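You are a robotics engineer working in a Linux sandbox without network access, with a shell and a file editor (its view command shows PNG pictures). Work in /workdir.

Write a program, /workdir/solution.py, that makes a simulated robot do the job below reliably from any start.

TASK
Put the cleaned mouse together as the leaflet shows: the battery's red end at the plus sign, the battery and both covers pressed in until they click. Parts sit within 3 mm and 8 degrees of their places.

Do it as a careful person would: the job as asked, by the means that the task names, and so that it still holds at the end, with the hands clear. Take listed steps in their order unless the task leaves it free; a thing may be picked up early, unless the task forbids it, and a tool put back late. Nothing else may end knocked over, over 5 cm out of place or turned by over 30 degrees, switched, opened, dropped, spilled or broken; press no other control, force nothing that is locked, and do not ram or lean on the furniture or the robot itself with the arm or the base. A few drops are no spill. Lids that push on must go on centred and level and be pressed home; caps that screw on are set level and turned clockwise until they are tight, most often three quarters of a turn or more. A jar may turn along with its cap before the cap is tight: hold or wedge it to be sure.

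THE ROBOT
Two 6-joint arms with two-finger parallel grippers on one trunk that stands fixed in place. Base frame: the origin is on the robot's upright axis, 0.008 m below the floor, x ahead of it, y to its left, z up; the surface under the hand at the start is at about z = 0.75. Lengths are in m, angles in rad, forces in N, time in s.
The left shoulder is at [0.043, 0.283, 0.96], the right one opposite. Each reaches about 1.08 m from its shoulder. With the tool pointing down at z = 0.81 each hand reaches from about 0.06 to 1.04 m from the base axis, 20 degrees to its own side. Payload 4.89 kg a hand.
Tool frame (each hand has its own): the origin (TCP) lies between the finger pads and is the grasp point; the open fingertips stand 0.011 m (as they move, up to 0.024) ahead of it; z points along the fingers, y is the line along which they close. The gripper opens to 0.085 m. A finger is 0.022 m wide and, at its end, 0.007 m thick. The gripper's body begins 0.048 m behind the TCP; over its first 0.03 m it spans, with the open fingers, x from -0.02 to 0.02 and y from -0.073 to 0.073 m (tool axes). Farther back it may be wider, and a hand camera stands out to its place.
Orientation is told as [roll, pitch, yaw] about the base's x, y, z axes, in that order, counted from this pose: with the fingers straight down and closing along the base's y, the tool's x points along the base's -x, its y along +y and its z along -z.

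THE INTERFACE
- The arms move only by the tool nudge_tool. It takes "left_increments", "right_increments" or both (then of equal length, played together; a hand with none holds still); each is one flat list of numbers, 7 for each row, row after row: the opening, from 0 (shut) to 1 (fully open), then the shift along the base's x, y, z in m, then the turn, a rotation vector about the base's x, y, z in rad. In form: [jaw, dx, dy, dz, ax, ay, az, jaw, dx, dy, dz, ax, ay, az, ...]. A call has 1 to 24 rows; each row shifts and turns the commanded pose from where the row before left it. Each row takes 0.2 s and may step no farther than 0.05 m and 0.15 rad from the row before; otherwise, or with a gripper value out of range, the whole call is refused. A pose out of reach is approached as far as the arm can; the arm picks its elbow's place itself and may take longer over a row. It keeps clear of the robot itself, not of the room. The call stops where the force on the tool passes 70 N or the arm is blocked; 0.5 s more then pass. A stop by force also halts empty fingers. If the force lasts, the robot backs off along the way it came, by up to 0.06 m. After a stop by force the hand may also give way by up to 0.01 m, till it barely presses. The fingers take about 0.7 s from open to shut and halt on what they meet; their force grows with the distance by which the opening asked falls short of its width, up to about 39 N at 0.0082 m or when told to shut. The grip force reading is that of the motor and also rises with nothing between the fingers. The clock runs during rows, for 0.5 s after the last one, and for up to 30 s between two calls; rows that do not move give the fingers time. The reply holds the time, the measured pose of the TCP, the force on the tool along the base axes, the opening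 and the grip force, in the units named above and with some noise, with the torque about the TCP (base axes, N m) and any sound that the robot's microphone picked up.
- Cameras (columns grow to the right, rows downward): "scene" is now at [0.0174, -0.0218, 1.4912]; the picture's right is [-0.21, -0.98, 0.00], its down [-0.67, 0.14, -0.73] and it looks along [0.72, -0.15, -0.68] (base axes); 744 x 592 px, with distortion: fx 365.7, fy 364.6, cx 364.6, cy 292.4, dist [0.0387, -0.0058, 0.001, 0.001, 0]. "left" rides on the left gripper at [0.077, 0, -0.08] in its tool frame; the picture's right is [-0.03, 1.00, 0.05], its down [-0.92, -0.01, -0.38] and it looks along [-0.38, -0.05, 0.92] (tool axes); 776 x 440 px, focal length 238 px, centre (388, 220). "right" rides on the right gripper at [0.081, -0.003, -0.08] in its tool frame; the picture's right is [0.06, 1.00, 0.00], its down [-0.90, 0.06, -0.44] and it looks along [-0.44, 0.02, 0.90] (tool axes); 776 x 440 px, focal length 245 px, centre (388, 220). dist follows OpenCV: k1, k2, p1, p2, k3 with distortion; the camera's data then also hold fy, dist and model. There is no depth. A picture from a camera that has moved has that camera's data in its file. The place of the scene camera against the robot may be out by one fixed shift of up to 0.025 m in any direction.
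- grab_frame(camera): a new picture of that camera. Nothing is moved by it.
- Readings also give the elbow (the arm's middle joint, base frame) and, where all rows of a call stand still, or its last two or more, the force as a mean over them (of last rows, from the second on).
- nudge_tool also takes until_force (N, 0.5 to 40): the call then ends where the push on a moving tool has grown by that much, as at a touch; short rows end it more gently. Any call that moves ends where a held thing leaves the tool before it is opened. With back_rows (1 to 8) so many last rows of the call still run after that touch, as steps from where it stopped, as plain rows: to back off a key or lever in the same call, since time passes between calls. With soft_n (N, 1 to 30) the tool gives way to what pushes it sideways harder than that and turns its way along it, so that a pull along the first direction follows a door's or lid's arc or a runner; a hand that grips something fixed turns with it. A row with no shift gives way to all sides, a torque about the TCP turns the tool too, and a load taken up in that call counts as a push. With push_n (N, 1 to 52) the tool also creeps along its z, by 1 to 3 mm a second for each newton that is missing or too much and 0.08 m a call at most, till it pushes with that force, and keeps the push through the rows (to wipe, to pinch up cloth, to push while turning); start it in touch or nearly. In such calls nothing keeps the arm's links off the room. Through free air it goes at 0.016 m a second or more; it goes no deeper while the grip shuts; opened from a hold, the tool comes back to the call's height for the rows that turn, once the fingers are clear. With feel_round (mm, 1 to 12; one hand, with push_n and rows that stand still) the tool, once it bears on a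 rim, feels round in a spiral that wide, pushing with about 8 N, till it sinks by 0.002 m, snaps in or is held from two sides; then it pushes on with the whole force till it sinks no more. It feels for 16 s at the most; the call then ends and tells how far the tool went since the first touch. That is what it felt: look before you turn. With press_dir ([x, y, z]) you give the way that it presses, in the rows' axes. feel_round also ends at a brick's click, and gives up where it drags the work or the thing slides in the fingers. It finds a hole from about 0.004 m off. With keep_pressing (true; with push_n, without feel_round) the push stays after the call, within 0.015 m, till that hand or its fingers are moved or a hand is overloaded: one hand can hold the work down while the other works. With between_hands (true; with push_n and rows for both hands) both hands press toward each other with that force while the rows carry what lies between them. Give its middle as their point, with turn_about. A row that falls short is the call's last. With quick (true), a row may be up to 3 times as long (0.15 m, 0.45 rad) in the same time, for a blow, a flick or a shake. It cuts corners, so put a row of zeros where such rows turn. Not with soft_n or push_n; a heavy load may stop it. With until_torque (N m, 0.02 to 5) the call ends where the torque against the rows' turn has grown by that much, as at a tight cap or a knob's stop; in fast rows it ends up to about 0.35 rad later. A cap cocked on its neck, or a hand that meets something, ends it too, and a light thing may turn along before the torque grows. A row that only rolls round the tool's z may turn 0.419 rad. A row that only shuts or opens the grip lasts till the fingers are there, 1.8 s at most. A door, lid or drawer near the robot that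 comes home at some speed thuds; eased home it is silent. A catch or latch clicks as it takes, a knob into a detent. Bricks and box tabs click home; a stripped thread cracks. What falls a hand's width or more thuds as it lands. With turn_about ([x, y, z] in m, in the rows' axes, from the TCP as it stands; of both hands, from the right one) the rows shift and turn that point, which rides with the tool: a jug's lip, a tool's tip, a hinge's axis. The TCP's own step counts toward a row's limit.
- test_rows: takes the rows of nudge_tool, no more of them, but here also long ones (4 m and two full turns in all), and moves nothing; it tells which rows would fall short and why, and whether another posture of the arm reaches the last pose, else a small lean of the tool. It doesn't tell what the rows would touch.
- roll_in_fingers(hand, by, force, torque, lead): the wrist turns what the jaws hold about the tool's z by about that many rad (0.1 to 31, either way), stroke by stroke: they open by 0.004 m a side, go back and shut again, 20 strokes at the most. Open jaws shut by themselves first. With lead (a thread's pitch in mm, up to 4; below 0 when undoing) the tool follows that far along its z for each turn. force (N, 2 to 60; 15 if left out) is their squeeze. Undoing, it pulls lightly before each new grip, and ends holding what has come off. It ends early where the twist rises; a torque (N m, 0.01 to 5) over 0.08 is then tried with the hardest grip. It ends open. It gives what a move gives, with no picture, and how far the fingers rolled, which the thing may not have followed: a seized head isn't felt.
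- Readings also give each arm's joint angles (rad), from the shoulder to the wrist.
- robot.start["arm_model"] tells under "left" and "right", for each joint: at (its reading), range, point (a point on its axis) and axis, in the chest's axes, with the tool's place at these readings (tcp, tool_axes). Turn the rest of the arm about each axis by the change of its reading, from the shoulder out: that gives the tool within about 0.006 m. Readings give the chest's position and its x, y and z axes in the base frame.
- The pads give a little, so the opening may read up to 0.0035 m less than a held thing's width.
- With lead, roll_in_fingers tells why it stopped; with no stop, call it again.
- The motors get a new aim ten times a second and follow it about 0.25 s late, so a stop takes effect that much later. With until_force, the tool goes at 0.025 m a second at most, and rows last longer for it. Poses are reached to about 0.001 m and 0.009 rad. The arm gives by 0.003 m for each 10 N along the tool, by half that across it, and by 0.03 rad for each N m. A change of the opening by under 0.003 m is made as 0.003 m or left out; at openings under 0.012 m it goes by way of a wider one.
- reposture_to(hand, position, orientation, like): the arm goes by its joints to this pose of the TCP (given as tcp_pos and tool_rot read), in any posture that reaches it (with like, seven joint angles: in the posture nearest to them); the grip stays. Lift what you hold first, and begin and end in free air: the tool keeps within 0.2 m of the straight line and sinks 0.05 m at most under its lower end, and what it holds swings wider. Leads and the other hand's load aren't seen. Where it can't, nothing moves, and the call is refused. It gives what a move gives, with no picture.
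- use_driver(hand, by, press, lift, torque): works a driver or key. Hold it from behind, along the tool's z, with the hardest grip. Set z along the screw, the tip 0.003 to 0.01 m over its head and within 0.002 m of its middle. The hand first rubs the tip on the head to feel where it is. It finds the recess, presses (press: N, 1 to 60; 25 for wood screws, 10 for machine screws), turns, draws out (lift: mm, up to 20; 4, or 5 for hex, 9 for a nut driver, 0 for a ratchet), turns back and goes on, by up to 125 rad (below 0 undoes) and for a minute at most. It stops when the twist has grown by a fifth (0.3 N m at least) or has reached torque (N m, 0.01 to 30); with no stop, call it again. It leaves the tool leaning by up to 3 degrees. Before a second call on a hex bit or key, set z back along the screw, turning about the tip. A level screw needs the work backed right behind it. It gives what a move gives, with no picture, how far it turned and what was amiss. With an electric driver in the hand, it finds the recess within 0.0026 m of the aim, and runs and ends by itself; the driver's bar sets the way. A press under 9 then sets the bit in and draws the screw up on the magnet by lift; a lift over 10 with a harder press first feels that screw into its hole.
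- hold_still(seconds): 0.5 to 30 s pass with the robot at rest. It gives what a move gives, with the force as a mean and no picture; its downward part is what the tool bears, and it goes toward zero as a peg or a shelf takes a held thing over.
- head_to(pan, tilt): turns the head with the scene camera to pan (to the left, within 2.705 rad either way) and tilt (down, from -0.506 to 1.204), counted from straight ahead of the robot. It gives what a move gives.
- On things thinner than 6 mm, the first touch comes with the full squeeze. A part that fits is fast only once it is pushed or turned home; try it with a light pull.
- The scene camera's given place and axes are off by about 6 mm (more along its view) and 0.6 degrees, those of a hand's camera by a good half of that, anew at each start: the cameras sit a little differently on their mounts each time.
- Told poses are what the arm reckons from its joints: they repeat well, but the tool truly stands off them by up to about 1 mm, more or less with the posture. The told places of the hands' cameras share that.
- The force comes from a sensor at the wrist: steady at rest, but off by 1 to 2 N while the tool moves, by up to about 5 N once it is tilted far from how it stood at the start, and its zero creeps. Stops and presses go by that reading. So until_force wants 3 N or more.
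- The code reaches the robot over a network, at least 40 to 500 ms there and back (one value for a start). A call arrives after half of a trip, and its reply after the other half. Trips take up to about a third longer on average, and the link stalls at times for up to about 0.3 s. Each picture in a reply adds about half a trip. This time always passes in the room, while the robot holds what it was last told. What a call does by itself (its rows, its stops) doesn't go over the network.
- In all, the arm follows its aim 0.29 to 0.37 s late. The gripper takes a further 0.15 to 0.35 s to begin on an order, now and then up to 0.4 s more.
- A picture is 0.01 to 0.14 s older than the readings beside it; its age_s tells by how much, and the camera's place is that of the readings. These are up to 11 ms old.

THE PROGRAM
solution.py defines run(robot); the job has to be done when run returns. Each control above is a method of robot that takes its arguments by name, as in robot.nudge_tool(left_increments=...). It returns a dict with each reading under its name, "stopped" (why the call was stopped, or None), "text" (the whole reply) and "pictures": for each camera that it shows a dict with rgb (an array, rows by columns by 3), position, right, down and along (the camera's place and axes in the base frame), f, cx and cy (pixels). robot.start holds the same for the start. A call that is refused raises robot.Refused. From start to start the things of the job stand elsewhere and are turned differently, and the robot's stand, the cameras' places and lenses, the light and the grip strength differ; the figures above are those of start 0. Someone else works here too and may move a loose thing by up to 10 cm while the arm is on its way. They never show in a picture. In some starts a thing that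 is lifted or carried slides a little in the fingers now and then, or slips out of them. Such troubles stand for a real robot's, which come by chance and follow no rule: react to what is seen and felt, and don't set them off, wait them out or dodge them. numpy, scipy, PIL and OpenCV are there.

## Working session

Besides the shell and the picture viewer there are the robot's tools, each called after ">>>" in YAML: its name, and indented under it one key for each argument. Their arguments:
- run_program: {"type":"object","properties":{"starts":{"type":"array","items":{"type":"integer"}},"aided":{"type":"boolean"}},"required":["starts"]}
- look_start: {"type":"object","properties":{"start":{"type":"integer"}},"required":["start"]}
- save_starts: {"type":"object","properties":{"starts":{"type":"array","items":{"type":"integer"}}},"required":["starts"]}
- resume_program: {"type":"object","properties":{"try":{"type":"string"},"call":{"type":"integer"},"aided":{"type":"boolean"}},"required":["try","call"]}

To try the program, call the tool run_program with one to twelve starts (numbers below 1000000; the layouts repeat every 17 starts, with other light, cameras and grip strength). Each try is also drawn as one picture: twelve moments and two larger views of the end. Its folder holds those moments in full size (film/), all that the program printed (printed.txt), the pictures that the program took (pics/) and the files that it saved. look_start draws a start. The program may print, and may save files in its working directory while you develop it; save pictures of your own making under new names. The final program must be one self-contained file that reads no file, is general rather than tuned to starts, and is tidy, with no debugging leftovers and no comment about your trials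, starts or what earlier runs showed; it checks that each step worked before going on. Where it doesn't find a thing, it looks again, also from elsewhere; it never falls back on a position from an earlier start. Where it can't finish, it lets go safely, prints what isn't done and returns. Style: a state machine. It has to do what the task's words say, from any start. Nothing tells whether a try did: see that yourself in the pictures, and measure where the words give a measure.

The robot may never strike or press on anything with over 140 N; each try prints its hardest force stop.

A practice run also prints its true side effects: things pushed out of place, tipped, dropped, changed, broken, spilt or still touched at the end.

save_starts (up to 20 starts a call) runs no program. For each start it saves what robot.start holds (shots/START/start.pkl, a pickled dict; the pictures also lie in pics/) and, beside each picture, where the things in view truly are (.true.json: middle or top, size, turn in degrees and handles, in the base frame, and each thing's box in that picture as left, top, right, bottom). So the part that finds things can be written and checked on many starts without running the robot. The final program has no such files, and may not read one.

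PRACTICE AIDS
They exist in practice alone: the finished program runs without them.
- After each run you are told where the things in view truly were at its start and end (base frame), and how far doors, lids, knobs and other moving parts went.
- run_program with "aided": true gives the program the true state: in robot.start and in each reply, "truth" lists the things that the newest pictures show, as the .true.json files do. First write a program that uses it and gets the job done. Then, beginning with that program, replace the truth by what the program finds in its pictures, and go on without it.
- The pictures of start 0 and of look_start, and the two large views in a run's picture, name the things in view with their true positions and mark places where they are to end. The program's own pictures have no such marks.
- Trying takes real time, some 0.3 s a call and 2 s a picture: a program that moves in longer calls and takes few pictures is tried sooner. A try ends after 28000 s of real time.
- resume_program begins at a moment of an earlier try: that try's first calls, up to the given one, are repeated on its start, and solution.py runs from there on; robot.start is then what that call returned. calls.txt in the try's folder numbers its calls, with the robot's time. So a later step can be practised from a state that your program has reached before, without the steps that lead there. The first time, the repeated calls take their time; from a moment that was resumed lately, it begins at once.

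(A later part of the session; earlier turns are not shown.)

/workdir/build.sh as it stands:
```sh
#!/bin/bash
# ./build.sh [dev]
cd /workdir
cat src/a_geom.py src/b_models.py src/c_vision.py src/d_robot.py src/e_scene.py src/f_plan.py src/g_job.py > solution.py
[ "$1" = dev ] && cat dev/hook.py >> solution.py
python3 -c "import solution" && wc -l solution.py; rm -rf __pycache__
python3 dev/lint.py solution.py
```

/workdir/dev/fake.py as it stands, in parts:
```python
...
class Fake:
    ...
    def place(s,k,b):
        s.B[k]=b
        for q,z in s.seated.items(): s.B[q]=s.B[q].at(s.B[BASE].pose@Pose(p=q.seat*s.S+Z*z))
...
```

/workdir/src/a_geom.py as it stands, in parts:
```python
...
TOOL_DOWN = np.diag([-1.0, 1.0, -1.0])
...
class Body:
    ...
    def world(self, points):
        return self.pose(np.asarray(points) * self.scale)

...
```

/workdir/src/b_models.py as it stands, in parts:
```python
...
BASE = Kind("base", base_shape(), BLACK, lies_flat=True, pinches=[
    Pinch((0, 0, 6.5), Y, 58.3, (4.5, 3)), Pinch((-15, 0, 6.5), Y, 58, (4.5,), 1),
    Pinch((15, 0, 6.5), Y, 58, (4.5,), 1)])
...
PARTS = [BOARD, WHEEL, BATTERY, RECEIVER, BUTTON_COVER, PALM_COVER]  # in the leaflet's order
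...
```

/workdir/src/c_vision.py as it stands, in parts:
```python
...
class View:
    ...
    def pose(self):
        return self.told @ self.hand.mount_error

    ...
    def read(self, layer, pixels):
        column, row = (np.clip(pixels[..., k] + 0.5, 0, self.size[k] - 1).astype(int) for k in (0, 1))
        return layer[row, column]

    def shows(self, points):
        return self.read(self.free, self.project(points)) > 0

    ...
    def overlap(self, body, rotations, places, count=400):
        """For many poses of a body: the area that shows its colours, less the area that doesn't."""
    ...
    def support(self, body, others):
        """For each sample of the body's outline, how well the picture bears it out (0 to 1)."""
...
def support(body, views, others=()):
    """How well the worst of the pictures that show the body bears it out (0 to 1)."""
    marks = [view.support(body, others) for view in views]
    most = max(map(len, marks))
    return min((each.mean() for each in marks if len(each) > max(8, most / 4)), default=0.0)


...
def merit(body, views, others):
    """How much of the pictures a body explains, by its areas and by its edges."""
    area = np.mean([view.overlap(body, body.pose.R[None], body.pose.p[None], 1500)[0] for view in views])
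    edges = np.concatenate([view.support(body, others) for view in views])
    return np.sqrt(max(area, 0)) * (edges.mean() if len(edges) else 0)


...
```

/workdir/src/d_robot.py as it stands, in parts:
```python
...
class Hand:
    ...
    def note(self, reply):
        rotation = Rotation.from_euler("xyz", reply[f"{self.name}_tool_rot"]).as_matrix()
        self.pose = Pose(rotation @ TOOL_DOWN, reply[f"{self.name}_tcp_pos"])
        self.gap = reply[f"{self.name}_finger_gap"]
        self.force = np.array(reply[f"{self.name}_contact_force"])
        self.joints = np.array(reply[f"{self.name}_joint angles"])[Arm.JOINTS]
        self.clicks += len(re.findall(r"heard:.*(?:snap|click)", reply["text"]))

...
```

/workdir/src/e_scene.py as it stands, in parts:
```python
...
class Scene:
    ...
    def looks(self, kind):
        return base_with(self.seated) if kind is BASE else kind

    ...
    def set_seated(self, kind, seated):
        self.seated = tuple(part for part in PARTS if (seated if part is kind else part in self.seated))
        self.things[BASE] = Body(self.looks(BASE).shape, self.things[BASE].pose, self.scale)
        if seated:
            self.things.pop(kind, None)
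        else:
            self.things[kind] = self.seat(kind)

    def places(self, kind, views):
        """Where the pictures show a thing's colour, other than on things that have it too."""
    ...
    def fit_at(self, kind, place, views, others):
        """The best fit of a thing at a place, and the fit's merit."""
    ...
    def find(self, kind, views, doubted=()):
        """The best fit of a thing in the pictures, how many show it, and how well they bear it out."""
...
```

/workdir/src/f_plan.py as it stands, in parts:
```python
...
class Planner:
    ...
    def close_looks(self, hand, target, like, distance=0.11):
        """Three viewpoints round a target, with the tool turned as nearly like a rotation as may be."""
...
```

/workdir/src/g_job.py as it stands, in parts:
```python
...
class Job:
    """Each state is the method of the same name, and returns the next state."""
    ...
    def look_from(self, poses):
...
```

```bash
cd /workdir && cat src/e_scene.py src/f_plan.py
```

```text
# ---------------------------------------------------------------------------------------------
# What is where
# ---------------------------------------------------------------------------------------------

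class Scene:
    """The table and the things on it, as last seen. Parts in their seats ride with the base."""

    def __init__(self):
        self.table, self.scale, self.measured = TABLE_HEIGHT, 1.0, False
        self.things = {}
        self.seated = ()
        self.spread = np.zeros((0, 3))  # where things have stood, so where there is table

    def note(self, kind, body):
        self.things[kind] = body
        self.spread = np.vstack([self.spread, body.corners[body.corners[:, 2] < body.bottom + 2 * MM]])

    def others(self, *kinds):
        return [body for kind, body in self.things.items() if kind not in kinds]

    def looks(self, kind):
        return base_with(self.seated) if kind is BASE else kind

    def seat(self, kind):
        """A part as it would sit in the base."""
        return Body(kind.shape, self.things[BASE].pose @ Pose(p=kind.seat * self.scale), self.scale)

    def set_seated(self, kind, seated):
        self.seated = tuple(part for part in PARTS if (seated if part is kind else part in self.seated))
        self.things[BASE] = Body(self.looks(BASE).shape, self.things[BASE].pose, self.scale)
        if seated:
            self.things.pop(kind, None)
        else:
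            self.things[kind] = self.seat(kind)

    def places(self, kind, views):
        """Where the pictures show a thing's colour, other than on things that have it too."""
        looks = self.looks(kind)
        slack = 0.005 if self.measured and all(view.hand.calibrated for view in views) else 0.03
        low, high = (looks.heart[2] - 0.01, looks.heart[2] + 0.01) if kind.lies_flat else (0, 0.04)
        places = sightings(views, looks.colour, looks.patch_area * self.scale ** 2,
                           self.table + low - slack, self.table + high + slack)
        for other, body in self.things.items():
            if other is LEAFLET and kind is not LEAFLET:
                margin = max(2.5 * MM, 0.4 * np.sqrt(looks.patch_area))
            elif other is not kind and (kind is RECEIVER or (other is BASE and kind.colour in body.shape.colours)):
                margin = 2.5 * MM
            else:
                continue
            places = [place for place in places if body.distance(place[None], 0.05) > margin]
        return places

    def fit_at(self, kind, place, views, others):
        """The best fit of a thing at a place, and the fit's merit."""
        looks, sized = self.looks(kind), self.measured and kind is not LEAFLET
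        slack = 2 * MM if self.measured and views[0].hand.calibrated else 0.02
        known = [body for each, body in self.things.items()
                 if each is kind and length(body.world(looks.heart) - place) < 0.02]
        fits = [recognise(looks, scale, place, views, self.table, slack, others, 1e-6 if sized else 0.05, known)
                for scale in ((self.scale,) if sized else (0.94, 1.0, 1.06))]
        return max(fits, key=lambda fit: fit[1])

    def find(self, kind, views, doubted=()):
        """The best fit of a thing in the pictures, how many show it, and how well they bear it out."""
        lookalikes = [part for part in PARTS if part.colour == kind.colour == TEAL and part not in (kind, *self.seated)]
        others, places = self.others(kind, *lookalikes), self.places(kind, views)[:4]
        if kind in self.things:
            last_seen = self.things[kind].world(self.looks(kind).heart)
            places = [last_seen] * all(length(place - last_seen) > 0.02 for place in places) + places
        best = (0.0, None, [])
        for place in places:
            showing = sorted((view for view in views if view.shows(place)), key=lambda v: length(v.pose.p - place))
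            near = max(([view for view in showing if view.hand is each.hand][:4] for each in showing), default=[],
                       key=lambda group: sum(length(view.pose.p - place) ** -2 for view in group))
            if near:
                body, worth = self.fit_at(kind, place, near, others)
                rank = worth * (1 if len(near) > 1 else 0.7) * 0.3 ** sum(length(place - p) < 0.025 for p in doubted)
                if rank > best[0] and all(self.fit_at(each, place, near, others)[1] < worth for each in lookalikes):
                    best = (rank, body, near)
        _, body, near = best
        return body, len(near), support(body, near, others) if body else 0.0

    def update_around(self, kind, views):
        """Measure a thing's neighbours too, and follow any that were moved."""
        centre = self.things[kind].middle
        for other, known in list(self.things.items()):
            shown = sum(view.shows(known.middle) for view in views)
            if other not in (kind, LEAFLET) and shown > 1 and known.distance(centre[None], 0.2) < 0.15:
                body, count, backing = self.find(other, views)
                if count > 1 and backing > (0.45 if length(body.middle - known.middle) < 0.015 else 0.6):
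                    self.things[other] = body

    def is_still_there(self, kind, view):
        """Whether one picture fails to show that a thing has moved."""
        body, others = self.things[kind], self.others(kind)
        if len(view.support(body, others)) < 15:
            return True
        fit = refine(body, [view], others, SLIDING, (4, 3, 2))
        return support(fit, [view], others) > 0.4 and length(fit.middle - body.middle) < 2 * MM

    def has_risen(self, kind, view, shift):
        """Whether a picture shows a thing shifted by so much rather than where it was."""
        body, others = self.things[kind], self.others(kind)
        stayed, risen = (support(refine(guess, [view], others, SLIDING, (4, 3, 2)), [view], others)
                         for guess in (body, body.at(body.pose.shifted(shift))))
        return risen > max(stayed, 0.3)

    def is_in_seat(self, kind, body, height):
        """Whether a part lies squarely in its seat, standing no more than a height above it."""
        seat = self.seat(kind)
        off = body.middle - seat.middle
        return length(off[:2]) < 2 * MM and off[2] < height and kind.angle(body.pose.R, seat.pose.R) < 0.12

    def inspect(self, kind, views):
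        """A seated part as the pictures show it, and how well they bear it out."""
        rest = Body(base_with(tuple(part for part in self.seated if part is not kind)).shape,
                    self.things[BASE].pose, self.scale)
        others = [rest, *self.others(BASE)]
        body = refine(self.seat(kind), views, others, np.multiply(ANYHOW, 0.1), (4, 3, 2))
        return body, support(body, views, others)


# ---------------------------------------------------------------------------------------------
# Planning
# ---------------------------------------------------------------------------------------------

EASY_REACH = 0.8


class Plan(typing.NamedTuple):
    """How one hand takes a thing and where it puts it."""
    cost: float
    hand: Hand
    tool: Pose  # where the tool takes the thing
    opening: float
    width: float
    grasp: Pose  # the tool in the frame of the goal
    goal: Pose
    seating: bool


@functools.lru_cache(maxsize=None)
def grasps(kind, scale):
    """All the ways to hold a thing: tool poses in its frame, widths and costs."""
    found = []
    for pinch in kind.pinches:
        width, point = pinch.width * MM * scale, np.multiply(pinch.point, MM * scale)
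        for sign, spin, offset, depth in itertools.product(
                (1, -1), spins(pinch.axis, 48), (0, 4, -4, 7.5, -7.5), pinch.depths):
            closing, pointing = sign * pinch.axis, -spin[:, 2]
            axes = np.c_[np.cross(closing, pointing), closing, pointing]
            pose = Pose(axes, point + axes @ [offset * MM, 0, depth * MM * scale - tip_reach(width)])
            found.append((pose, width, pinch.cost + 0.02 * offset ** 2 + 0.5 * (pinch.depths[0] - depth)))
    poses, widths, costs = zip(*found)
    return Pose.stack(poses), np.array(widths), np.array(costs)


def release_gap(width):
    return max(width + 3.5 * MM, 12.5 * MM)


def cheapest(bounds, judge, most=None):
    """The best of judge's (cost, ...) answers, given a lower bound of the cost for each index."""
    best = None
    for index in np.argsort(bounds)[:most]:
        if bounds[index] >= (best[0] if best else np.inf):
            break
        answer = judge(index)
        if answer and answer[0] < (best[0] if best else np.inf):
            best = answer
    return best


class Planner:
    """Finds grasps, viewpoints and routes that the arms reach and that keep clear of the scene."""

    def __init__(self, scene):
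        self.scene = scene

    def rise_needed(self, hand, pose):
        """How far a pose lies below the height at which the hand passes over everything."""
        tops = [self.scene.table + 0.035, *(body.top for body in self.scene.others(LEAFLET))]
        lowest = min(body.bottom for body in [*hand.bodies(pose), gripper(pose, hand.jaw)])
        return max(tops) + (0.012 if hand.calibrated else 0.025) - lowest

    def near_leaflet(self, hand, pose):
        leaflet = [body for kind, body in self.scene.things.items() if kind is LEAFLET]
        return any(body.clearance(leaflet, 0.03) < 0.025 for body in hand.bodies(pose))

    def route(self, hand, goal):
        def freed(pose):
            pose = pose.shifted(Z * max(0, self.rise_needed(hand, pose)))
            while self.near_leaflet(hand, pose):
                pose = pose.shifted(-0.005 * X)
            return pose

        return [*map(freed, [hand.aim, *hand.swing(hand.aim, goal), goal]), goal]

    def viewpoint(self, hand, rotation, target, slant, distance=0.11):
        """The lowest safe pose from which the camera sees a target at a slant to the tool's axis."""
        pose, sight = Pose(rotation, target - rotation @ hand.mount.p), rotation @ [*slant, 1]
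        return pose.shifted(-sight * max(distance, self.rise_needed(hand, pose) / max(-sight[2], 0.1)))

    def close_looks(self, hand, target, like, distance=0.11):
        """Three viewpoints round a target, with the tool turned as nearly like a rotation as may be."""
        def judge(index):
            poses = [self.viewpoint(hand, rotations[index], target, slant, distance)
                     for slant in ((-0.05, -0.42), (-0.3, 0), (-0.05, 0.42))]
            if not any(self.near_leaflet(hand, pose) for pose in poses):
                height = max((pose @ hand.mount).p[2] for pose in poses) - target[2]
                return turns[index] + hand.arm.strain(Pose.stack(poses)).max() + 30 * max(height - 0.16, 0), poses

        hinge = np.cross(hand.arm.outward(target), Z)
        rotations = [like, *(turn(hinge * lean) @ spin @ TOOL_DOWN
                             for lean in (0, 0.25, 0.5, 0.75) for spin in spins(Z, 12))]
        turns = 0.5 * length(turn_vector(rotations @ like.T))
        best = cheapest(turns, judge)
        return best[1] if best else []

    def varied_looks(self, hand, target, count=8):
        """Viewpoints that differ as much as may be in roll, in tilt and in where they show a target."""
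        tilts = [np.eye(3), *turn(0.5 * spins(Z, 8)[:, 0])]
        slants = itertools.cycle([(-0.15, 0), (-0.1, 0.55), (-0.35, 0), (-0.1, -0.55), (0, 0)])
        poses, traits = [], []
        for (tilt, spin), slant in zip(itertools.product(tilts, spins(Z, 12)), slants):
            pose = self.viewpoint(hand, tilt @ spin @ TOOL_DOWN, target, slant)
            if hand.arm.strain(pose[None])[0] < np.inf and not self.near_leaflet(hand, pose):
                poses.append(pose)
                traits.append(np.r_[pose.R[:, 0], 2 * pose.R[2], slant])
        chosen, novelty = [], np.full(len(poses), np.inf)
        while len(chosen) < min(count, len(poses)):
            chosen.append(novelty.argmax())
            novelty = np.minimum(novelty, length(traits - traits[chosen[-1]]))
        return sorted((poses[index] for index in chosen), key=lambda pose: hand.arm.joints(pose[None])[0, 5])

    def crowding(self, tool, gap, bodies, floor, least):
        """The cost of the gripper coming near bodies; infinite if nearer than least, or on the table."""
        body = gripper(tool, gap)
        if (body.corners[:, 2] + 0.1 * np.minimum(body.shape.corners[:, 2], 0)).min() < floor + 0.6 * MM:
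            return np.inf
        room = body.clearance(bodies, least + 2 * MM) - least
        return np.inf if room < 0 else 0.5 * (2 - room / MM) ** 2

    def free_spots(self, kind, body, hands, count=4):
        """Roomy spots of the table between the things, within easy reach of the hands."""
        scene = self.scene
        cells = np.array(list(itertools.product(np.arange(0.55, 0.95, 0.015), np.arange(-0.6, 0.6, 0.015),
                                                [scene.table + 0.008])))
        edges = ConvexHull(scene.spread[:, :2], qhull_options="QJ").equations
        outside = (cells[:, :2] @ edges[:, :2].T + edges[:, 2]).max(1)
        room = np.min([other.distance(cells, 0.2) for other in scene.others(kind)], 0) - body.radius
        cost = (300 * np.maximum(outside + 0.01 + body.radius, 0) + 60 * np.maximum(0.055 - room, 0)
                + length(cells - body.middle) + np.where(room < 0.012, np.inf, 0)
                + sum(50 * np.maximum(hand.arm.distance(cells) - EASY_REACH, 0) for hand in hands))
        spots = []
        while len(spots) < count and cost.min() < np.inf:
            spots.append((cells[cost.argmin()], cost.min()))
            cost[length(cells - spots[-1][0]) < 0.04] = np.inf
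        return [(spot, cost - spots[0][1]) for spot, cost in spots]

    def resting_goals(self, kind, body, hands):
        """Poses on the table for a thing, with costs: best upright, else with its top toward the robot."""
        rotation = kind.uprightest(body.pose).R
        righting = turn_vector(turn_onto(rotation[:, 2], Z))
        shares = (1, 0.85, 0.7, 0.5, 0) if length(righting) > 0.4 else (1,)
        goals = []
        for (spot, cost), share, spin in itertools.product(self.free_spots(kind, body, hands), shares, spins(Z, 12)):
            turned = body.at(Pose(spin @ turn(righting * share) @ rotation))
            place = [*(spot - turned.middle)[:2], self.scene.table - turned.bottom]
            cost += 20 * (1 - share) * length(righting) + 5 * turned.pose.R[:, 2] @ hands[-1].arm.outward(spot)
            goals.append((Pose(turned.pose.R, place), cost + 0.2 * (1 - spin[0, 0])))
        return goals

    def transfer(self, kind, body, hand, goals, seating):
        """The cheapest way for a hand to bring a thing, held or not, to one of some goals with costs."""
        scene, others = self.scene, self.scene.others(kind)
        twins = Pose(kind.twins(48), np.zeros((len(kind.twins(48)), 3)))
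        if hand.load:
            holds = twins @ hand.load.pose.inverse()
            widths, costs = np.full(len(holds.p), hand.gap), np.zeros(len(holds.p))
            taking = costs[:, None]
        else:
            holds, widths, costs = grasps(kind, scene.scale)
            takes = (body.pose @ twins)[None] @ holds[:, None]
            taking = hand.arm.strain(takes)
        care = 2 if seating else 1
        puts = Pose.stack([pose for pose, _ in goals])[None] @ holds[:, None]
        putting = np.full(puts.p.shape[:2], np.inf)
        taken = taking.min(1) < np.inf
        putting[taken] = care * (hand.arm.strain(puts[taken]) + costs[taken, None]) + [cost for _, cost in goals]
        floor = np.clip(body.bottom, scene.table - 3 * MM, scene.table)

        def take(hold, twin):
            if hand.load:
                return 0.0, hand.pose, hand.gap
            tool, width = takes[hold, twin], widths[hold]
            cost = taking[hold, twin] + self.crowding(tool, width, others, floor, 0.3 * MM)
            if cost < np.inf and gripper(tool, width).clearance([body], MM) > -0.5 * MM:
                extras = np.array([0.0, 0.5, 1.5])
                openings = np.minimum(width + np.array([20, 12, 6]) * MM, FULL_GAP)
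                return cheapest(cost + extras, lambda k: (
                    cost + extras[k] + self.crowding(tool, openings[k], others, floor, 0.3 * MM), tool, openings[k]))

        def put(hold, goal):
            tool, width = puts[hold, goal], widths[hold]
            cost = putting[hold, goal] + self.crowding(tool, width, others, scene.table, -0.3 * MM)
            if cost < np.inf and self.crowding(tool, release_gap(width), others, scene.table, -2 * MM) < np.inf:
                return cost, goals[goal][0]

        def judge(hold):
            first = cheapest(taking[hold], functools.partial(take, hold), 6)
            second = first and cheapest(putting[hold], functools.partial(put, hold), 6)
            if second:
                return Plan(first[0] + second[0], hand, *first[1:], widths[hold], holds[hold], second[1], seating)

        return cheapest(taking.min(1) + putting.min(1), judge)

    def pressing(self, kind, hand):
        """The cost and the pose at which the fingertips would just touch a part that is home."""
        seat, gap = self.scene.seat(kind), kind.press.gap * MM
        rolls = spins(Z, 2 if gap else 4)
        tools = seat.pose @ Pose(rolls @ TOOL_DOWN, np.tile([*kind.press.point, 0], (len(rolls), 1)) * MM * seat.scale)
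        tools = tools.shifted(Z * (seat.top + tip_reach(gap) - tools.p[0, 2]))
        costs = hand.arm.strain(tools) + 0.1 * length(turn_vector(tools.R @ hand.pose.R.T))
        tool = tools[costs.argmin()]
        for _ in range(4):
            tool = tool.shifted(-Z * gripper(tool, gap).clearance([seat], 0.02))
        return costs.min(), tool
```

```bash
cd /workdir && cat dev/hook.py dev/fake.py dev/replay.py dev/sheet.py; grep -n "" /tmp/f0 | tail -120
```

```text
# ======== dev hook ========
import pickle, time, traceback
np.set_printoptions(suppress=True, linewidth=170)
_N={BASE:'mouse base',BOARD:'circuit board',WHEEL:'scroll wheel',BATTERY:'mouse battery',RECEIVER:'mouse receiver',BUTTON_COVER:'button cover',PALM_COVER:'palm cover',REST:'parts rest',LEAFLET:'leaflet'}
def mm(v,d=1): return (np.asarray(v)*1000).round(d)
class _Rec:
    def __init__(s,robot):
        s.r=robot; s.start=robot.start; s.Refused=robot.Refused; s.log=[]; s.T={t['name']:t for t in robot.start.get('truth',[])}; s.time=0; s.verbose=False
    def __getattr__(s,name):
        def call(**kw):
            try: r=getattr(s.r,name)(**kw)
            except s.Refused as e:
                print('      REFUSED',e); s.log.append((name,kw,None)); raise
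            s.log.append((name,kw,r)); s.T.update({t['name']:t for t in r.get('truth',[])}); s.time=r.get('time',s.time)
            extra=[l for l in r['text'].split('\n') if l and name!='grab_frame' and not l.startswith(('left_','right_','time','chest','head','left joints','right joints'))]
            if name!='grab_frame' and (s.verbose or extra or r['stopped']):
                h='left' if 'left_increments' in kw else 'right'
                print('      #%d'%len(s.log),mm(r[h+'_tcp_pos']),'F',np.round(r[h+'_contact_force'],1),'gap',mm(r[h+'_finger_gap']),(r['stopped'] or '')[:60],'|',' / '.join(l for l in extra if not (r['stopped'] and r['stopped'] in l))[:200])
            return r
        return call
def _hook(rec):
    def err(k,b):
        t=rec.T.get(_N[k])
        if t is None or b is None: return ''
        yaw=np.degrees(np.arctan2(b.pose.R[1,0],b.pose.R[0,0])); per=180 if k.reversible else 360
        return 'err %s yaw %.0f (true tilt %s)'%(mm(b.middle-t['centre']),(yaw-t['yaw']+per/2)%per-per/2,t['tilt'])
    def tilt(R): return np.degrees(np.arccos(np.clip(R[2,2],-1,1)))
    def wrapm(cls,name,before=None,after=None):
        f=getattr(cls,name)
        def g(self,*a,**k):
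            if before: before(self,*a)
            t=time.process_time(); r=f(self,*a,**k)
            if after: after(self,r,time.process_time()-t,*a)
            return r
        setattr(cls,name,g)
    for st in State:
        if st is State.DONE: continue
        def before(j,st=st):
            rec.verbose=st.name in VERBOSE
            print('%s %s %s #%d t=%.0f'%(st.name,j.kind.name,j.hand.name,len(rec.log),rec.time),flush=True)
        def after(j,r,dt,st=st):
            if st is State.CALIBRATE: print('    mount',mm(Pose().step_to(j.hand.mount_error)),'scale %.4f table %.4f'%(j.scene.scale,j.scene.table),err(j.kind,j.scene.things[j.kind]))
        wrapm(Job,st.name.lower(),before,after)
    wrapm(Scene,'find',None,lambda s,r,dt,k,*a: print('    find',k.name,'none' if r[0] is None else '%s tilt %.0f n %d sup %.2f %s'%(mm(r[0].middle,0),tilt(k.uprightest(r[0].pose).R),r[1],r[2],err(k,Body(k.shape,r[0].pose,r[0].scale))),'%.1fs'%dt))
    wrapm(Scene,'is_still_there',None,lambda s,r,dt,k,*a: r or print('    MOVED',k.name))
    wrapm(Job,'best_plan',None,lambda j,p,dt,k,*a: print('    plan',k.name,'none' if not p else '%s cost %.1f %s w %.1f open %.1f tilt %.0f/%.0f tip %s goal %s'%(p.hand.name,p.cost,'SEAT' if p.seating else 'REST',p.width*1000,p.opening*1000,tilt(-p.tool.R),tilt(-(p.goal@p.grasp).R),mm(p.grasp(Z*tip_reach(p.width))),mm(p.goal.p,0)),'%.1fs'%dt))
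    wrapm(Scene,'inspect',None,lambda s,r,dt,k,*a: print('    inspect',k.name,'sup %.2f'%r[1],mm((r[0].middle-s.seat(k).middle)@s.seat(k).pose.R),'ang %.1f'%np.degrees(k.angle(r[0].pose.R,s.seat(k).pose.R)),'seat',err(k,s.seat(k))))
    wrapm(Job,'height_over',None,lambda j,r,dt,*a: print('    height',mm(r)))
    def lb(j): j._before=j.hand.load.pose
    wrapm(Job,'load_is_there',lb,lambda j,r,dt: print('    load',('sup %.2f d %s gap %.1f %s'%(j.load_backing,mm(j._before.step_to(j.hand.load.pose)),j.hand.gap*1000,err(j.kind,j.hand.bodies(j.hand.pose)[1]))) if r else 'GONE'))
VERBOSE=('PRESS',)
def run(robot):
    rec=_Rec(robot); _hook(rec)
    try: Job(rec).run()
    except Exception: traceback.print_exc(file=__import__('sys').stdout)
    if type(robot).__name__ not in ('Replay','Fake'):
        for n,k,r in rec.log:
            for p in (r or {}).get('pictures',{}).values(): p['rgb']=None
        pickle.dump(({k:v for k,v in robot.start.items() if k!='pictures'},rec.log),open('log.pkl','wb'))
    print(' '*2500)
# kinematic stand-in robot: python3 dev/fake.py START [rand] [drop=N] [move=N] [lie=part]
import sys,pickle,json,glob
exec(compile(open('/workdir/solution.py').read(),'/workdir/solution.py','exec'))
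class Fake:
    class Refused(Exception): pass
    def __init__(s,n,opt):
        s.opt=opt; s.rng=np.random.default_rng(n); s.start=pickle.load(open(f'/workdir/shots/{n%17}/start.pkl','rb')); s.t=0; s.picks=0; s.seated={}
        T={t['name']:t for f in sorted(glob.glob(f'/workdir/shots/{n%17}/pics/*.true.json')+glob.glob(f'/workdir/shots/{n%17+17}/pics/*.true.json')) for t in json.load(open(f))['things']}
        s.z=T['mouse base']['foot_top_z'][0]; s.S=T['mouse base']['size'][0]/0.1164; s.B={}
        for k in (LEAFLET,REST,BASE,*PARTS):
            t=T.get(_N[k])
            while True:
                if k is LEAFLET: t=t or dict(centre=[1.12,0],yaw=-90)
                elif t is None or 'rand' in opt: t=dict(centre=[s.rng.uniform(0.62,1.0 if k is not BASE else 0.92),s.rng.uniform(-0.45,0.45)*(0.6 if k is BASE else 1)],yaw=s.rng.uniform(0,360))
                R=turn(Z*np.radians(t['yaw']+90*(k is LEAFLET))); b=Body(k.shape,Pose(R,[*(t['centre'][:2]-(R@k.shape.middle)[:2]*s.S),0]),s.S); b=s.ground(b)
                if k.name.startswith(opt.get('lie','#')): b=s.tumble(k,b)
                if b.clearance(s.B.values(),0.004)>0.003: break
                t=None
            s.B[k]=b
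        s.H={}
        for h in ('left','right'):
            P=Pose(Rotation.from_euler('xyz',s.start[h+'_tool_rot']).as_matrix()@TOOL_DOWN,s.start[h+'_tcp_pos']); pic=s.start['pictures'][h]
            s.H[h]=dict(aim=P,pose=P,gap=0.085,held=None,F=np.zeros(3),mount=P.inverse()@camera_pose(pic),pic=pic,err=Pose().stepped(s.rng.normal(0,1,6)*[.002,.002,.004,.003,.003,.003]),arm=Arm(s.start['arm_model'][h],np.array(s.start['chest position'])),masks={})
        s.start['truth']=s.truth()
    def ground(s,b): return b.at(b.pose.shifted(Z*(s.z-b.bottom)))
    def tumble(s,k,b):
        c=s.rng.choice; R={WHEEL:X*0.96,RECEIVER:X*1.6,BATTERY:X*1.0,BOARD:X*c([0,0,2.1]),BASE:X*0}.get(k,X*c([0,np.pi]))
        R=turn(Z*s.rng.uniform(0,6.3))@turn(R); return s.ground(b.at(Pose(R,b.middle-R@b.shape.middle*b.scale)))
    def truth(s): return [dict(name=_N[k],centre=b.middle,yaw=np.degrees(np.arctan2(b.pose.R[1,0],b.pose.R[0,0])),tilt=round(np.degrees(np.arccos(np.clip(b.pose.R[2,2],-1,1))))) for k,b in s.B.items()]
    def grab_frame(s,camera):
        H=s.H[camera]; told=H['pose']@H['mount']; C=told@H['err']; p=H['pic']; hh,ww=p['rgb'].shape[:2]
        if 'rays' not in H: H['rays']=unit(np.c_[(np.indices((hh,ww))[::-1].reshape(2,-1).T-[p['cx']-.5,p['cy']-.5])/p['f'],np.ones(hh*ww)])
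        rays=H['rays']@C.R.T; o,c=cast(list(s.B.values()),C.p,rays); im=np.where(o[:,None]<0,1,PAINTS[c]*np.where(c==UNSURE,0.6,1)[:,None]); g=round(H['gap']*1000)
        G=gripper(H['pose'],H['gap']); G=Body(Shape([x for i,x in enumerate(G.shape.solids) if i<4]),G.pose); m=np.flatnonzero(cast([G],C.p,rays)[0]==0)
        m=m[cast([G,*s.B.values()],C.p,rays[m])[0]==0]; im[m]=0.3
        im=cv2.GaussianBlur(im.reshape(hh,ww,3).astype(np.float32)*120,(0,0),0.9); im+=s.rng.standard_normal(im.shape,np.float32)*1.5
        return dict(text='',stopped=None,truth=s.truth(),pictures={camera:dict(p,rgb=np.clip(im,0,255).astype(np.uint8),position=told.p,right=told.R[:,0],down=told.R[:,1],along=told.R[:,2])})
    def seatoff(s,k,b):
        if k is BASE: return None
        st=b.at(s.B[BASE].pose@Pose(p=k.seat*s.S)); d=b.middle-st.middle
        return d[2] if length(d[:2])<0.0014 and k.angle(b.pose.R,st.pose.R)<0.08 else None
    def place(s,k,b):
        s.B[k]=b
        for q,z in s.seated.items(): s.B[q]=s.B[q].at(s.B[BASE].pose@Pose(p=q.seat*s.S+Z*z))
    def nudge_tool(s,until_force=None,**kw):
        (key,rows),=kw.items(); h=key.split('_')[0]; H=s.H[h]; rows=np.reshape(rows,(-1,7)); stopped=None; text=''; REST_={BATTERY:0.0046,BUTTON_COVER:0.0013,PALM_COVER:0.0013}
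        if len(rows)>24 or length(rows[:,1:4]).max()>0.05 or length(rows[:,4:]).max()>0.15 or not np.isfinite(rows).all(): raise s.Refused('bad rows')
        for r in rows:
            s.t+=0.2; H['aim']=P=H['aim'].stepped(r[1:]); jaw=r[0]*0.085
            if not np.isfinite(H['arm'].joints(P[None])).all(): print('      !!! UNREACHABLE',P.p.round(3))
            if H['held'] and jaw>H['gap']:
                k=H['held'][0]; H['held']=None
                if s.seatoff(k,s.B[k]) is not None: s.seated[k]=REST_.get(k,0)
                b=s.B[k]; up=k.uprightest(b.pose).R[:,2]
                if up[2]>(0.5 if k.colour==TEAL else 0.97): R=turn_onto(up,Z)@b.pose.R; b=b.at(Pose(R,b.middle-R@b.shape.middle*b.scale))
                s.place(k,s.ground(b))
            if not H['held']:
                for k in (*PARTS,BASE) if jaw<H['gap']-1e-4 else ():
                    L=P.local(s.B[k].world(k.shape.skin(6000)[0])); L=L[(abs(L[:,0])<0.011)&(abs(L[:,1])<H['gap']/2)&(L[:,2]<tip_reach(jaw+0.006))&(L[:,2]>-0.02)]
                    if len(L)>3 and np.ptp(L[:,1])>jaw:
                        H['gap']=np.ptp(L[:,1]); H['held']=k,(P.inverse()@s.B[k].pose).shifted(-Y*(L[:,1].max()+L[:,1].min())/2); s.seated.pop(k,0); s.picks+=1; s.rows=0; break
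                else: H['gap']=jaw
            g=gripper(P,H['gap']); depth=s.z-g.bottom; k=None
            if H['held']:
                k,rel=H['held']; b=s.B[k].at(P@rel); d=s.seatoff(k,b); s.rows+=1
                depth=max(depth,s.z-b.bottom,REST_.get(k,0)-d if d is not None else -b.clearance([x for q,x in s.B.items() if q is not k and not (k is BASE and q in s.seated)],0.001))
                if s.picks==int(s.opt.get('drop',0)) and s.rows==9:
                    while True:
                        c=s.tumble(k,b.at(b.pose.shifted(s.rng.normal(0,0.025,3))))
                        if c.clearance([x for q,x in s.B.items() if q is not k],0.002)>0.001: break
                    s.place(k,c); H['held']=None; H['gap']=jaw; stopped='the held thing left the tool'; H['pose']=P; break
            for q,b in s.B.items():
                if q is k: continue
                lift=0
                while g.at(P.shifted(Z*lift)).clearance([b],0.001)<(-0.0001 if q in s.seated and not H['held'] and q.press else -0.002): lift+=0.0005
                if lift and q in s.seated and s.seated[q] and lift>0.011: s.seated[q]=0; s.place(BASE,s.B[BASE]); text='heard: snap'
                if lift and not until_force and q not in s.seated: print('      !!! COLLISION',q.name,lift)
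                depth=max(depth,lift)
            depth=max(depth,0); H['pose']=P.shifted(Z*depth); H['F']=Z*depth*2000
            if H['held']: s.place(k,s.B[k].at(H['pose']@rel))
            if until_force and depth>0.0005: stopped='force'; H['aim']=H['pose']; H['F']=Z*0; break
        if 'move' in s.opt and s.t>float(s.opt['move']):
            del s.opt['move']; k=min((q for q in (BASE,*PARTS) if q not in s.seated and not (H['held'] and H['held'][0] is q)),key=lambda q:length(s.B[q].middle-H['pose'].p))
            while True:
                b=s.B[k].at(s.B[k].pose.stepped(np.r_[unit(s.rng.normal(0,1,2))*0.09,0,0,0,s.rng.normal(0,0.3)]))
                if b.clearance([x for q,x in s.B.items() if q is not k and q not in s.seated],0.003)>0.002: break
            s.place(k,b); print('      (moved %s)'%k.name)
        return {'text':text,'stopped':stopped,'time':s.t,h+'_tcp_pos':H['pose'].p,h+'_tool_rot':Rotation.from_matrix(H['pose'].R@TOOL_DOWN.T).as_euler('xyz'),h+'_finger_gap':H['gap'],h+'_contact_force':H['F'],h+'_joint angles':np.insert(H['arm'].joints(H['pose'][None])[0],2,0)}
if __name__=='__main__':
    F=Fake(int(sys.argv[1]),dict((a+'=').split('=')[:2] for a in sys.argv[2:])); t0=time.time(); run(F)
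    print('RESULT',sys.argv[1:],'OK' if len(F.seated)==6 and not any(F.seated.values()) else 'FAIL %s'%[k.name for k in PARTS if F.seated.get(k,1)],'picks',F.picks,'%.0fs'%(time.time()-t0))
import sys,pickle,glob,cv2,numpy as np
class End(BaseException): pass
class Replay:
    class Refused(Exception): pass
    def __init__(s,d,stop=None):
        s.start,s.L=pickle.load(open(d+'/log.pkl','rb')); s.i=0; s.stop=stop or len(s.L)
        s.F=sorted((f for f in glob.glob(d+'/pics/*.png') if '/000_' not in f),key=lambda f:int(f.split('/')[-1].split('_')[0]))
    def __getattr__(s,name):
        def call(**kw):
            if s.i>=s.stop: raise End('end of log')
            n,k,r=s.L[s.i]
            if n!=name:
                if name=='nudge_tool': return s.last
                while n!=name: s.last=r; s.i+=1; n,k,r=s.L[s.i]
            s.i+=1
            if r is None: raise s.Refused()
            if n=='grab_frame':
                for p in r['pictures'].values(): p['rgb']=cv2.imread(s.F.pop(0))[...,::-1].copy()
            else: s.last=r
            return r
        return call
if __name__=='__main__':
    exec(open(sys.argv[2] if len(sys.argv)>2 else '/workdir/solution.py').read())
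    try: run(Replay(sys.argv[1]))
    except End as e: print(e)
import pickle, numpy as np, cv2, sys
def virt(pic,c,half,size=380):
    """upright virtual view centred on c"""
    Rc=np.c_[pic['right'],pic['down'],pic['along']]; p=pic['position']
    z=c-p; d=np.linalg.norm(z); z/=d
    x=-pic['right']; x=np.cross(z,[0,0,1.0]) if abs(z[2])<0.99 else x
    x=x-z*(x@z); x/=np.linalg.norm(x); y=np.cross(z,x)
    f=size/2*d/half
    Kv=np.array([[f,0,size/2],[0,f,size/2],[0,0,1]]); K=np.array([[pic['f'],0,pic['cx']],[0,pic['f'],pic['cy']],[0,0,1]])
    H=K@Rc.T@np.c_[x,y,z]@np.linalg.inv(Kv)
    return cv2.warpPerspective(pic['rgb'],H,(size,size),flags=cv2.WARP_INVERSE_MAP|cv2.INTER_CUBIC)
def grid(ims,n):
    ims=list(ims)
    while len(ims)%n: ims.append(ims[0]*0)
    return np.vstack([np.hstack(ims[i:i+n]) for i in range(0,len(ims),n)])
def save(name,im): cv2.imwrite('/workdir/view/'+name+'.png',im[...,::-1] if im.ndim==3 else im)
def gamma(im,g): return (255*(im/255.)**g).astype(np.uint8)
75:      #143 [ 840.  -134.4  784.4] F [0. 0. 0.] gap 13.3 force | 
76:    height 4.8
77:PRESS battery right #145 t=167
78:      #146 [ 839.8 -134.5  804.4] F [0. 0. 0.] gap 0.0  | 
79:      #148 [ 839.8 -134.5  794.7] F [0. 0. 0.] gap 0.0 force | 
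80:      #149 [ 839.8 -134.5  794.7] F [0. 0. 8.] gap 0.0  | 
81:      #150 [ 839.8 -134.5  794.7] F [ 0.  0. 16.] gap 0.0  | 
82:      #151 [ 839.8 -134.5  790.2] F [ 0.  0. 15.] gap 0.0  | heard: snap
83:    height 0.3
84:      #152 [ 839.8 -134.5  790.2] F [0. 0. 0.] gap 0.0  | 
85:      #153 [ 839.8 -134.4  820.2] F [0. 0. 0.] gap 0.0  | 
86:CHECK battery right #153 t=173
87:    find base [ 816. -137.  765.] tilt 0 n 3 sup 0.97 err [ 0.  -0.  -0.1] yaw -0 (true tilt 0) 1.3s
88:    inspect battery sup 0.98 [0. 0. 0.] ang 0.2 seat err [ 0.  -0.  -0.1] yaw -0 (true tilt 0)
89:    inspect scroll wheel sup 0.97 [-0. -0.  0.] ang 0.1 seat err [-0. -0. -0.] yaw -0 (true tilt 0)
90:    inspect circuit board sup 0.97 [-0.  -0.   0.1] ang 0.1 seat err [-0.  -0.  -0.1] yaw -0 (true tilt 0)
91:CHOOSE battery right #159 t=178
92:    plan receiver right cost 0.1 SEAT w 6.1 open 26.1 tilt 0/0 tip [ 0.  0. 12.] goal [ 837. -153.  753.] 0.4s
93:LOCATE receiver right #159 t=178
94:    find receiver [761. -94. 760.] tilt 0 n 3 sup 0.95 err [-0. -0.  0.] yaw -0 (true tilt 0) 0.7s
95:    find base [ 816. -137.  765.] tilt 0 n 3 sup 0.98 err [ 0. -0. -0.] yaw -0 (true tilt 0) 1.2s
96:CHOOSE receiver right #165 t=185
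97:    plan receiver right cost 0.1 SEAT w 6.1 open 26.1 tilt 0/0 tip [ 0.  0. 12.] goal [ 837. -153.  753.] 0.3s
98:PICK receiver right #165 t=185
99:    load sup 0.95 d [-0.   0.  -0.  -0.  -0.1  0. ] gap 6.1 err [-0.  0.  0.] yaw -0 (true tilt 0)
100:CARRY receiver right #172 t=190
101:    find base [ 816. -137.  765.] tilt 0 n 3 sup 0.97 err [ 0.  -0.  -0.1] yaw 0 (true tilt 0) 1.2s
102:    load sup 0.96 d [-0.   0.   0.   0.  -0.1  0. ] gap 6.1 err [ 0. -0.  0.] yaw -0 (true tilt 0)
103:    plan receiver right cost 0.0 SEAT w 6.1 open 6.1 tilt 0/0 tip [ 0.  0. 12.] goal [ 837. -153.  753.] 0.0s
104:INSERT receiver right #180 t=199
105:    load sup 0.84 d [ 0.   0.   0.   0.  -0.1  0.1] gap 6.1 err [-0.  0. -0.] yaw -0 (true tilt 0)
106:      #184 [ 837.5 -153.3  789. ] F [0. 0. 0.] gap 6.1 force | 
107:    height 0.1
108:PRESS receiver right #186 t=203
109:      #187 [ 837.4 -153.3  808. ] F [0. 0. 0.] gap 0.0  | 
110:      #189 [ 837.4 -153.3  796.3] F [0. 0. 0.] gap 0.0 force | 
111:    height 0.3
112:    height 0.3
113:      #190 [ 837.4 -153.3  796.3] F [0. 0. 0.] gap 0.0  | 
114:      #191 [ 837.5 -153.3  826.3] F [0. 0. 0.] gap 0.0  | 
115:CHECK receiver right #191 t=208
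116:    find base [ 816. -137.  765.] tilt 0 n 3 sup 0.97 err [ 0.  -0.  -0.1] yaw -0 (true tilt 0) 1.3s
117:    inspect receiver sup 0.99 [ 0.1 -0.2  0.2] ang 0.1 seat err [ 0.  -0.  -0.1] yaw -0 (true tilt 0)
118:    inspect scroll wheel sup 0.98 [-0. -0.  0.] ang 0.1 seat err [-0. -0. -0.] yaw -0 (true tilt 0)
119:    inspect circuit board sup 0.97 [-0.  -0.   0.1] ang 0.1 seat err [-0. -0. -0.] yaw -0 (true tilt 0)
120:CHOOSE receiver right #197 t=213
121:    plan button cover right cost 0.8 SEAT w 54.3 open 74.3 tilt 0/0 tip [14.2  0.   1.2] goal [ 816. -137.  759.] 0.1s
122:LOCATE button cover right #197 t=213
123:    find button cover [ 856. -327.  763.] tilt 0 n 3 sup 0.99 err [ 0. -0. -0.] yaw 0 (true tilt 0) 1.3s
124:CHOOSE button cover right #203 t=218
125:    plan button cover right cost 0.8 SEAT w 54.3 open 74.3 tilt 0/0 tip [14.2  0.   1.2] goal [ 816. -137.  759.] 0.0s
126:PICK button cover right #203 t=218
127:    load sup 0.98 d [-0.  -0.   0.   0.2  0.3  0.7] gap 54.3 err [ 0.  -0.  -0.1] yaw -0 (true tilt 0)
128:CARRY button cover right #210 t=223
129:    find base [ 816. -137.  765.] tilt 0 n 3 sup 0.97 err [ 0. -0. -0.] yaw -0 (true tilt 0) 1.3s
130:    load sup 0.98 d [-0.  -0.   0.   0.2  0.4  0.6] gap 54.3 err [ 0.  -0.  -0.1] yaw -0 (true tilt 0)
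131:    plan button cover right cost 0.7 SEAT w 54.3 open 54.3 tilt 0/0 tip [14.2 -0.   1.3] goal [ 816. -137.  759.] 0.0s
132:INSERT button cover right #218 t=231
133:    load sup 0.98 d [-0.  -0.   0.  -0.   0.3  0.3] gap 54.3 err [ 0.  -0.  -0.1] yaw -0 (true tilt 0)
134:      #222 [ 801.8 -136.3  781.9] F [0. 0. 0.] gap 54.3 force | 
135:    height 1.2
136:PRESS button cover right #224 t=234
137:      #225 [ 779.2 -135.1  815.5] F [0. 0. 0.] gap 16.0  | 
138:      #227 [ 779.2 -135.1  805.3] F [0. 0. 0.] gap 16.0 force | 
139:      #228 [ 779.2 -135.1  805.3] F [0. 0. 8.] gap 16.0  | 
140:      #229 [ 779.2 -135.1  805.3] F [ 0.  0. 16.] gap 16.0  | 
141:      #230 [ 779.2 -135.1  804.3] F [ 0.  0. 22.] gap 16.0  | heard: snap
142:    height 0.4
143:      #231 [ 779.2 -135.1  804.3] F [0. 0. 0.] gap 16.0  | 
144:      #232 [ 779.2 -135.1  834.3] F [0. 0. 0.] gap 16.0  | 
145:CHECK button cover right #232 t=241
146:    find base [ 816. -137.  767.] tilt 0 n 3 sup 0.97 err [ 0.  -0.  -0.1] yaw 0 (true tilt 0) 2.2s
147:    inspect button cover sup 0.98 [-0.  0. -0.] ang 0.1 seat err [-0. -0. -0.] yaw 0 (true tilt 0)
148:CHOOSE button cover right #238 t=246
149:    plan palm cover right cost 0.7 SEAT w 54.4 open 74.4 tilt 0/0 tip [-7.6  0.   1.2] goal [ 816. -137.  759.] 0.1s
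150:LOCATE palm cover right #238 t=246
151:    find palm cover [ 675. -270.  763.] tilt 0 n 3 sup 0.98 err [ 0. -0. -0.] yaw 0 (true tilt 0) 0.7s
152:CHOOSE palm cover right #244 t=249
153:    plan palm cover right cost 0.6 SEAT w 54.4 open 74.4 tilt 0/0 tip [-7.6  0.   1.2] goal [ 816. -137.  759.] 0.0s
154:PICK palm cover right #244 t=249
155:    load sup 0.98 d [-0.  -0.  -0.  -0.2  0.3 -0.2] gap 54.3 err [ 0. -0. -0.] yaw 0 (true tilt 0)
156:CARRY palm cover right #251 t=254
157:    find base [ 816. -137.  767.] tilt 0 n 3 sup 0.97 err [-0.  -0.  -0.1] yaw -0 (true tilt 0) 1.7s
158:    load sup 0.98 d [-0.  -0.   0.  -0.3  0.2 -0.8] gap 54.3 err [ 0.  -0.  -0.1] yaw 0 (true tilt 0)
159:    plan palm cover right cost 0.6 SEAT w 54.3 open 54.3 tilt 0/0 tip [-7.5 -0.   1.2] goal [ 816. -137.  759.] 0.0s
160:INSERT palm cover right #259 t=261
161:    load sup 0.99 d [ 0.   0.  -0.  -0.1 -0.2  0.1] gap 54.3 err [ 0.  0. -0.] yaw 0 (true tilt 0)
162:      #263 [ 823.5 -137.4  781.9] F [0. 0. 0.] gap 54.3 force | 
163:    height 1.3
164:PRESS palm cover right #265 t=265
165:      #266 [ 847.2 -138.7  820.8] F [0. 0. 0.] gap 0.0  | 
166:      #268 [ 847.2 -138.7  810.7] F [0. 0. 0.] gap 0.0 force | 
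167:      #269 [ 847.2 -138.7  810.7] F [0. 0. 8.] gap 0.0  | 
168:      #270 [ 847.2 -138.7  810.7] F [ 0.  0. 16.] gap 0.0  | 
169:      #271 [ 847.2 -138.7  809.7] F [ 0.  0. 22.] gap 0.0  | heard: snap
170:    height 0.4
171:      #272 [ 847.2 -138.7  809.7] F [0. 0. 0.] gap 0.0  | 
172:      #273 [ 847.2 -138.7  839.7] F [0. 0. 0.] gap 0.0  | 
173:CHECK palm cover right #273 t=272
174:    find base none 1.9s
175:    find base none 1.9s
176:    find base none 2.0s
177:    find base none 1.8s
178:SURVEY palm cover right #299 t=296
179:    find base none 2.4s
180:SURVEY palm cover right #317 t=320
181:    find base none 1.9s
182:SURVEY palm cover right #335 t=342
183:    find base none 2.2s
184:SURVEY palm cover right #353 t=365
185:    find base none 1.8s
186:SURVEY palm cover right #371 t=387
187:    find base none 2.7s
188:SURVEY palm cover right #389 t=414
189:    find base none 1.5s
190:GIVE_UP palm cover right #407 t=440
191:FINISH palm cover right #407 t=440
192:Not done: palm cover not in place.
193:                                                                                                                                                                                                                                                                                                                                                                                                                                                                                                                                                                                                                                                                                                                                                                                                                                                                                                                                                                                                                                                                                                                                                                                                                                                                                                                                                                                                                               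                                                                                                                                                                                                                                                                                                                                                                                                                                                                                                                                                                                                                                                                                                                                                                                                                                                                                                                                                                                                                                                                                                                                                                     
194:RESULT ['0'] OK picks 6 76s
```

```bash
cd /workdir && export OMP_NUM_THREADS=1 OPENBLAS_NUM_THREADS=1 && ./build.sh dev && cat > /tmp/dbg.py <<'EOF'
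import sys
sys.argv=['x']
__name__='dbg'
exec(open('/workdir/dev/fake.py').read())
F=Fake(0,{})
for k in PARTS: F.seated[k]=0
F.place(BASE,F.B[BASE])
j=Job(F); s=j.scene; s.table=F.z; s.scale=F.S; s.measured=True
j.hand=j.hands[1]; j.hand.calibrated=True; j.hand.mount_error=F.H['right']['err']
s.note(BASE,F.B[BASE])
for k in PARTS: s.set_seated(k,True)
views=j.look_from(j.planner.close_looks(j.hand,s.things[BASE].middle,TOOL_DOWN))
b=s.things[BASE]
print([v.overlap(b,b.pose.R[None],b.pose.p[None],1500) for v in views],[len(v.support(b,[])) for v in views], merit(b,views,[]))
print(s.places(BASE,views), b.world(s.looks(BASE).heart),[v.shows(b.world(s.looks(BASE).heart)) for v in views])
print(s.fit_at(BASE,b.world(s.looks(BASE).heart),views,[]))
print(s.find(BASE,views))
EOF
python3 /tmp/dbg.py
```

```text
1787 solution.py
[array([-0.00086797]), array([-0.00098088]), array([-0.00079695])] [263, 235, 239] 0.0
[array([ 0.81131333, -0.13430325,  0.7668739 ]), array([ 1.08337903, -0.11704387,  0.77760017]), array([ 1.06151801, -0.15267172,  0.77760017])] [ 0.81853885 -0.13692004  0.77608264] [np.True_, np.True_, np.True_]
(<dbg.Body object at 0x7f94d27edef0>, np.float64(0.0))
(None, 0, 0.0)
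```

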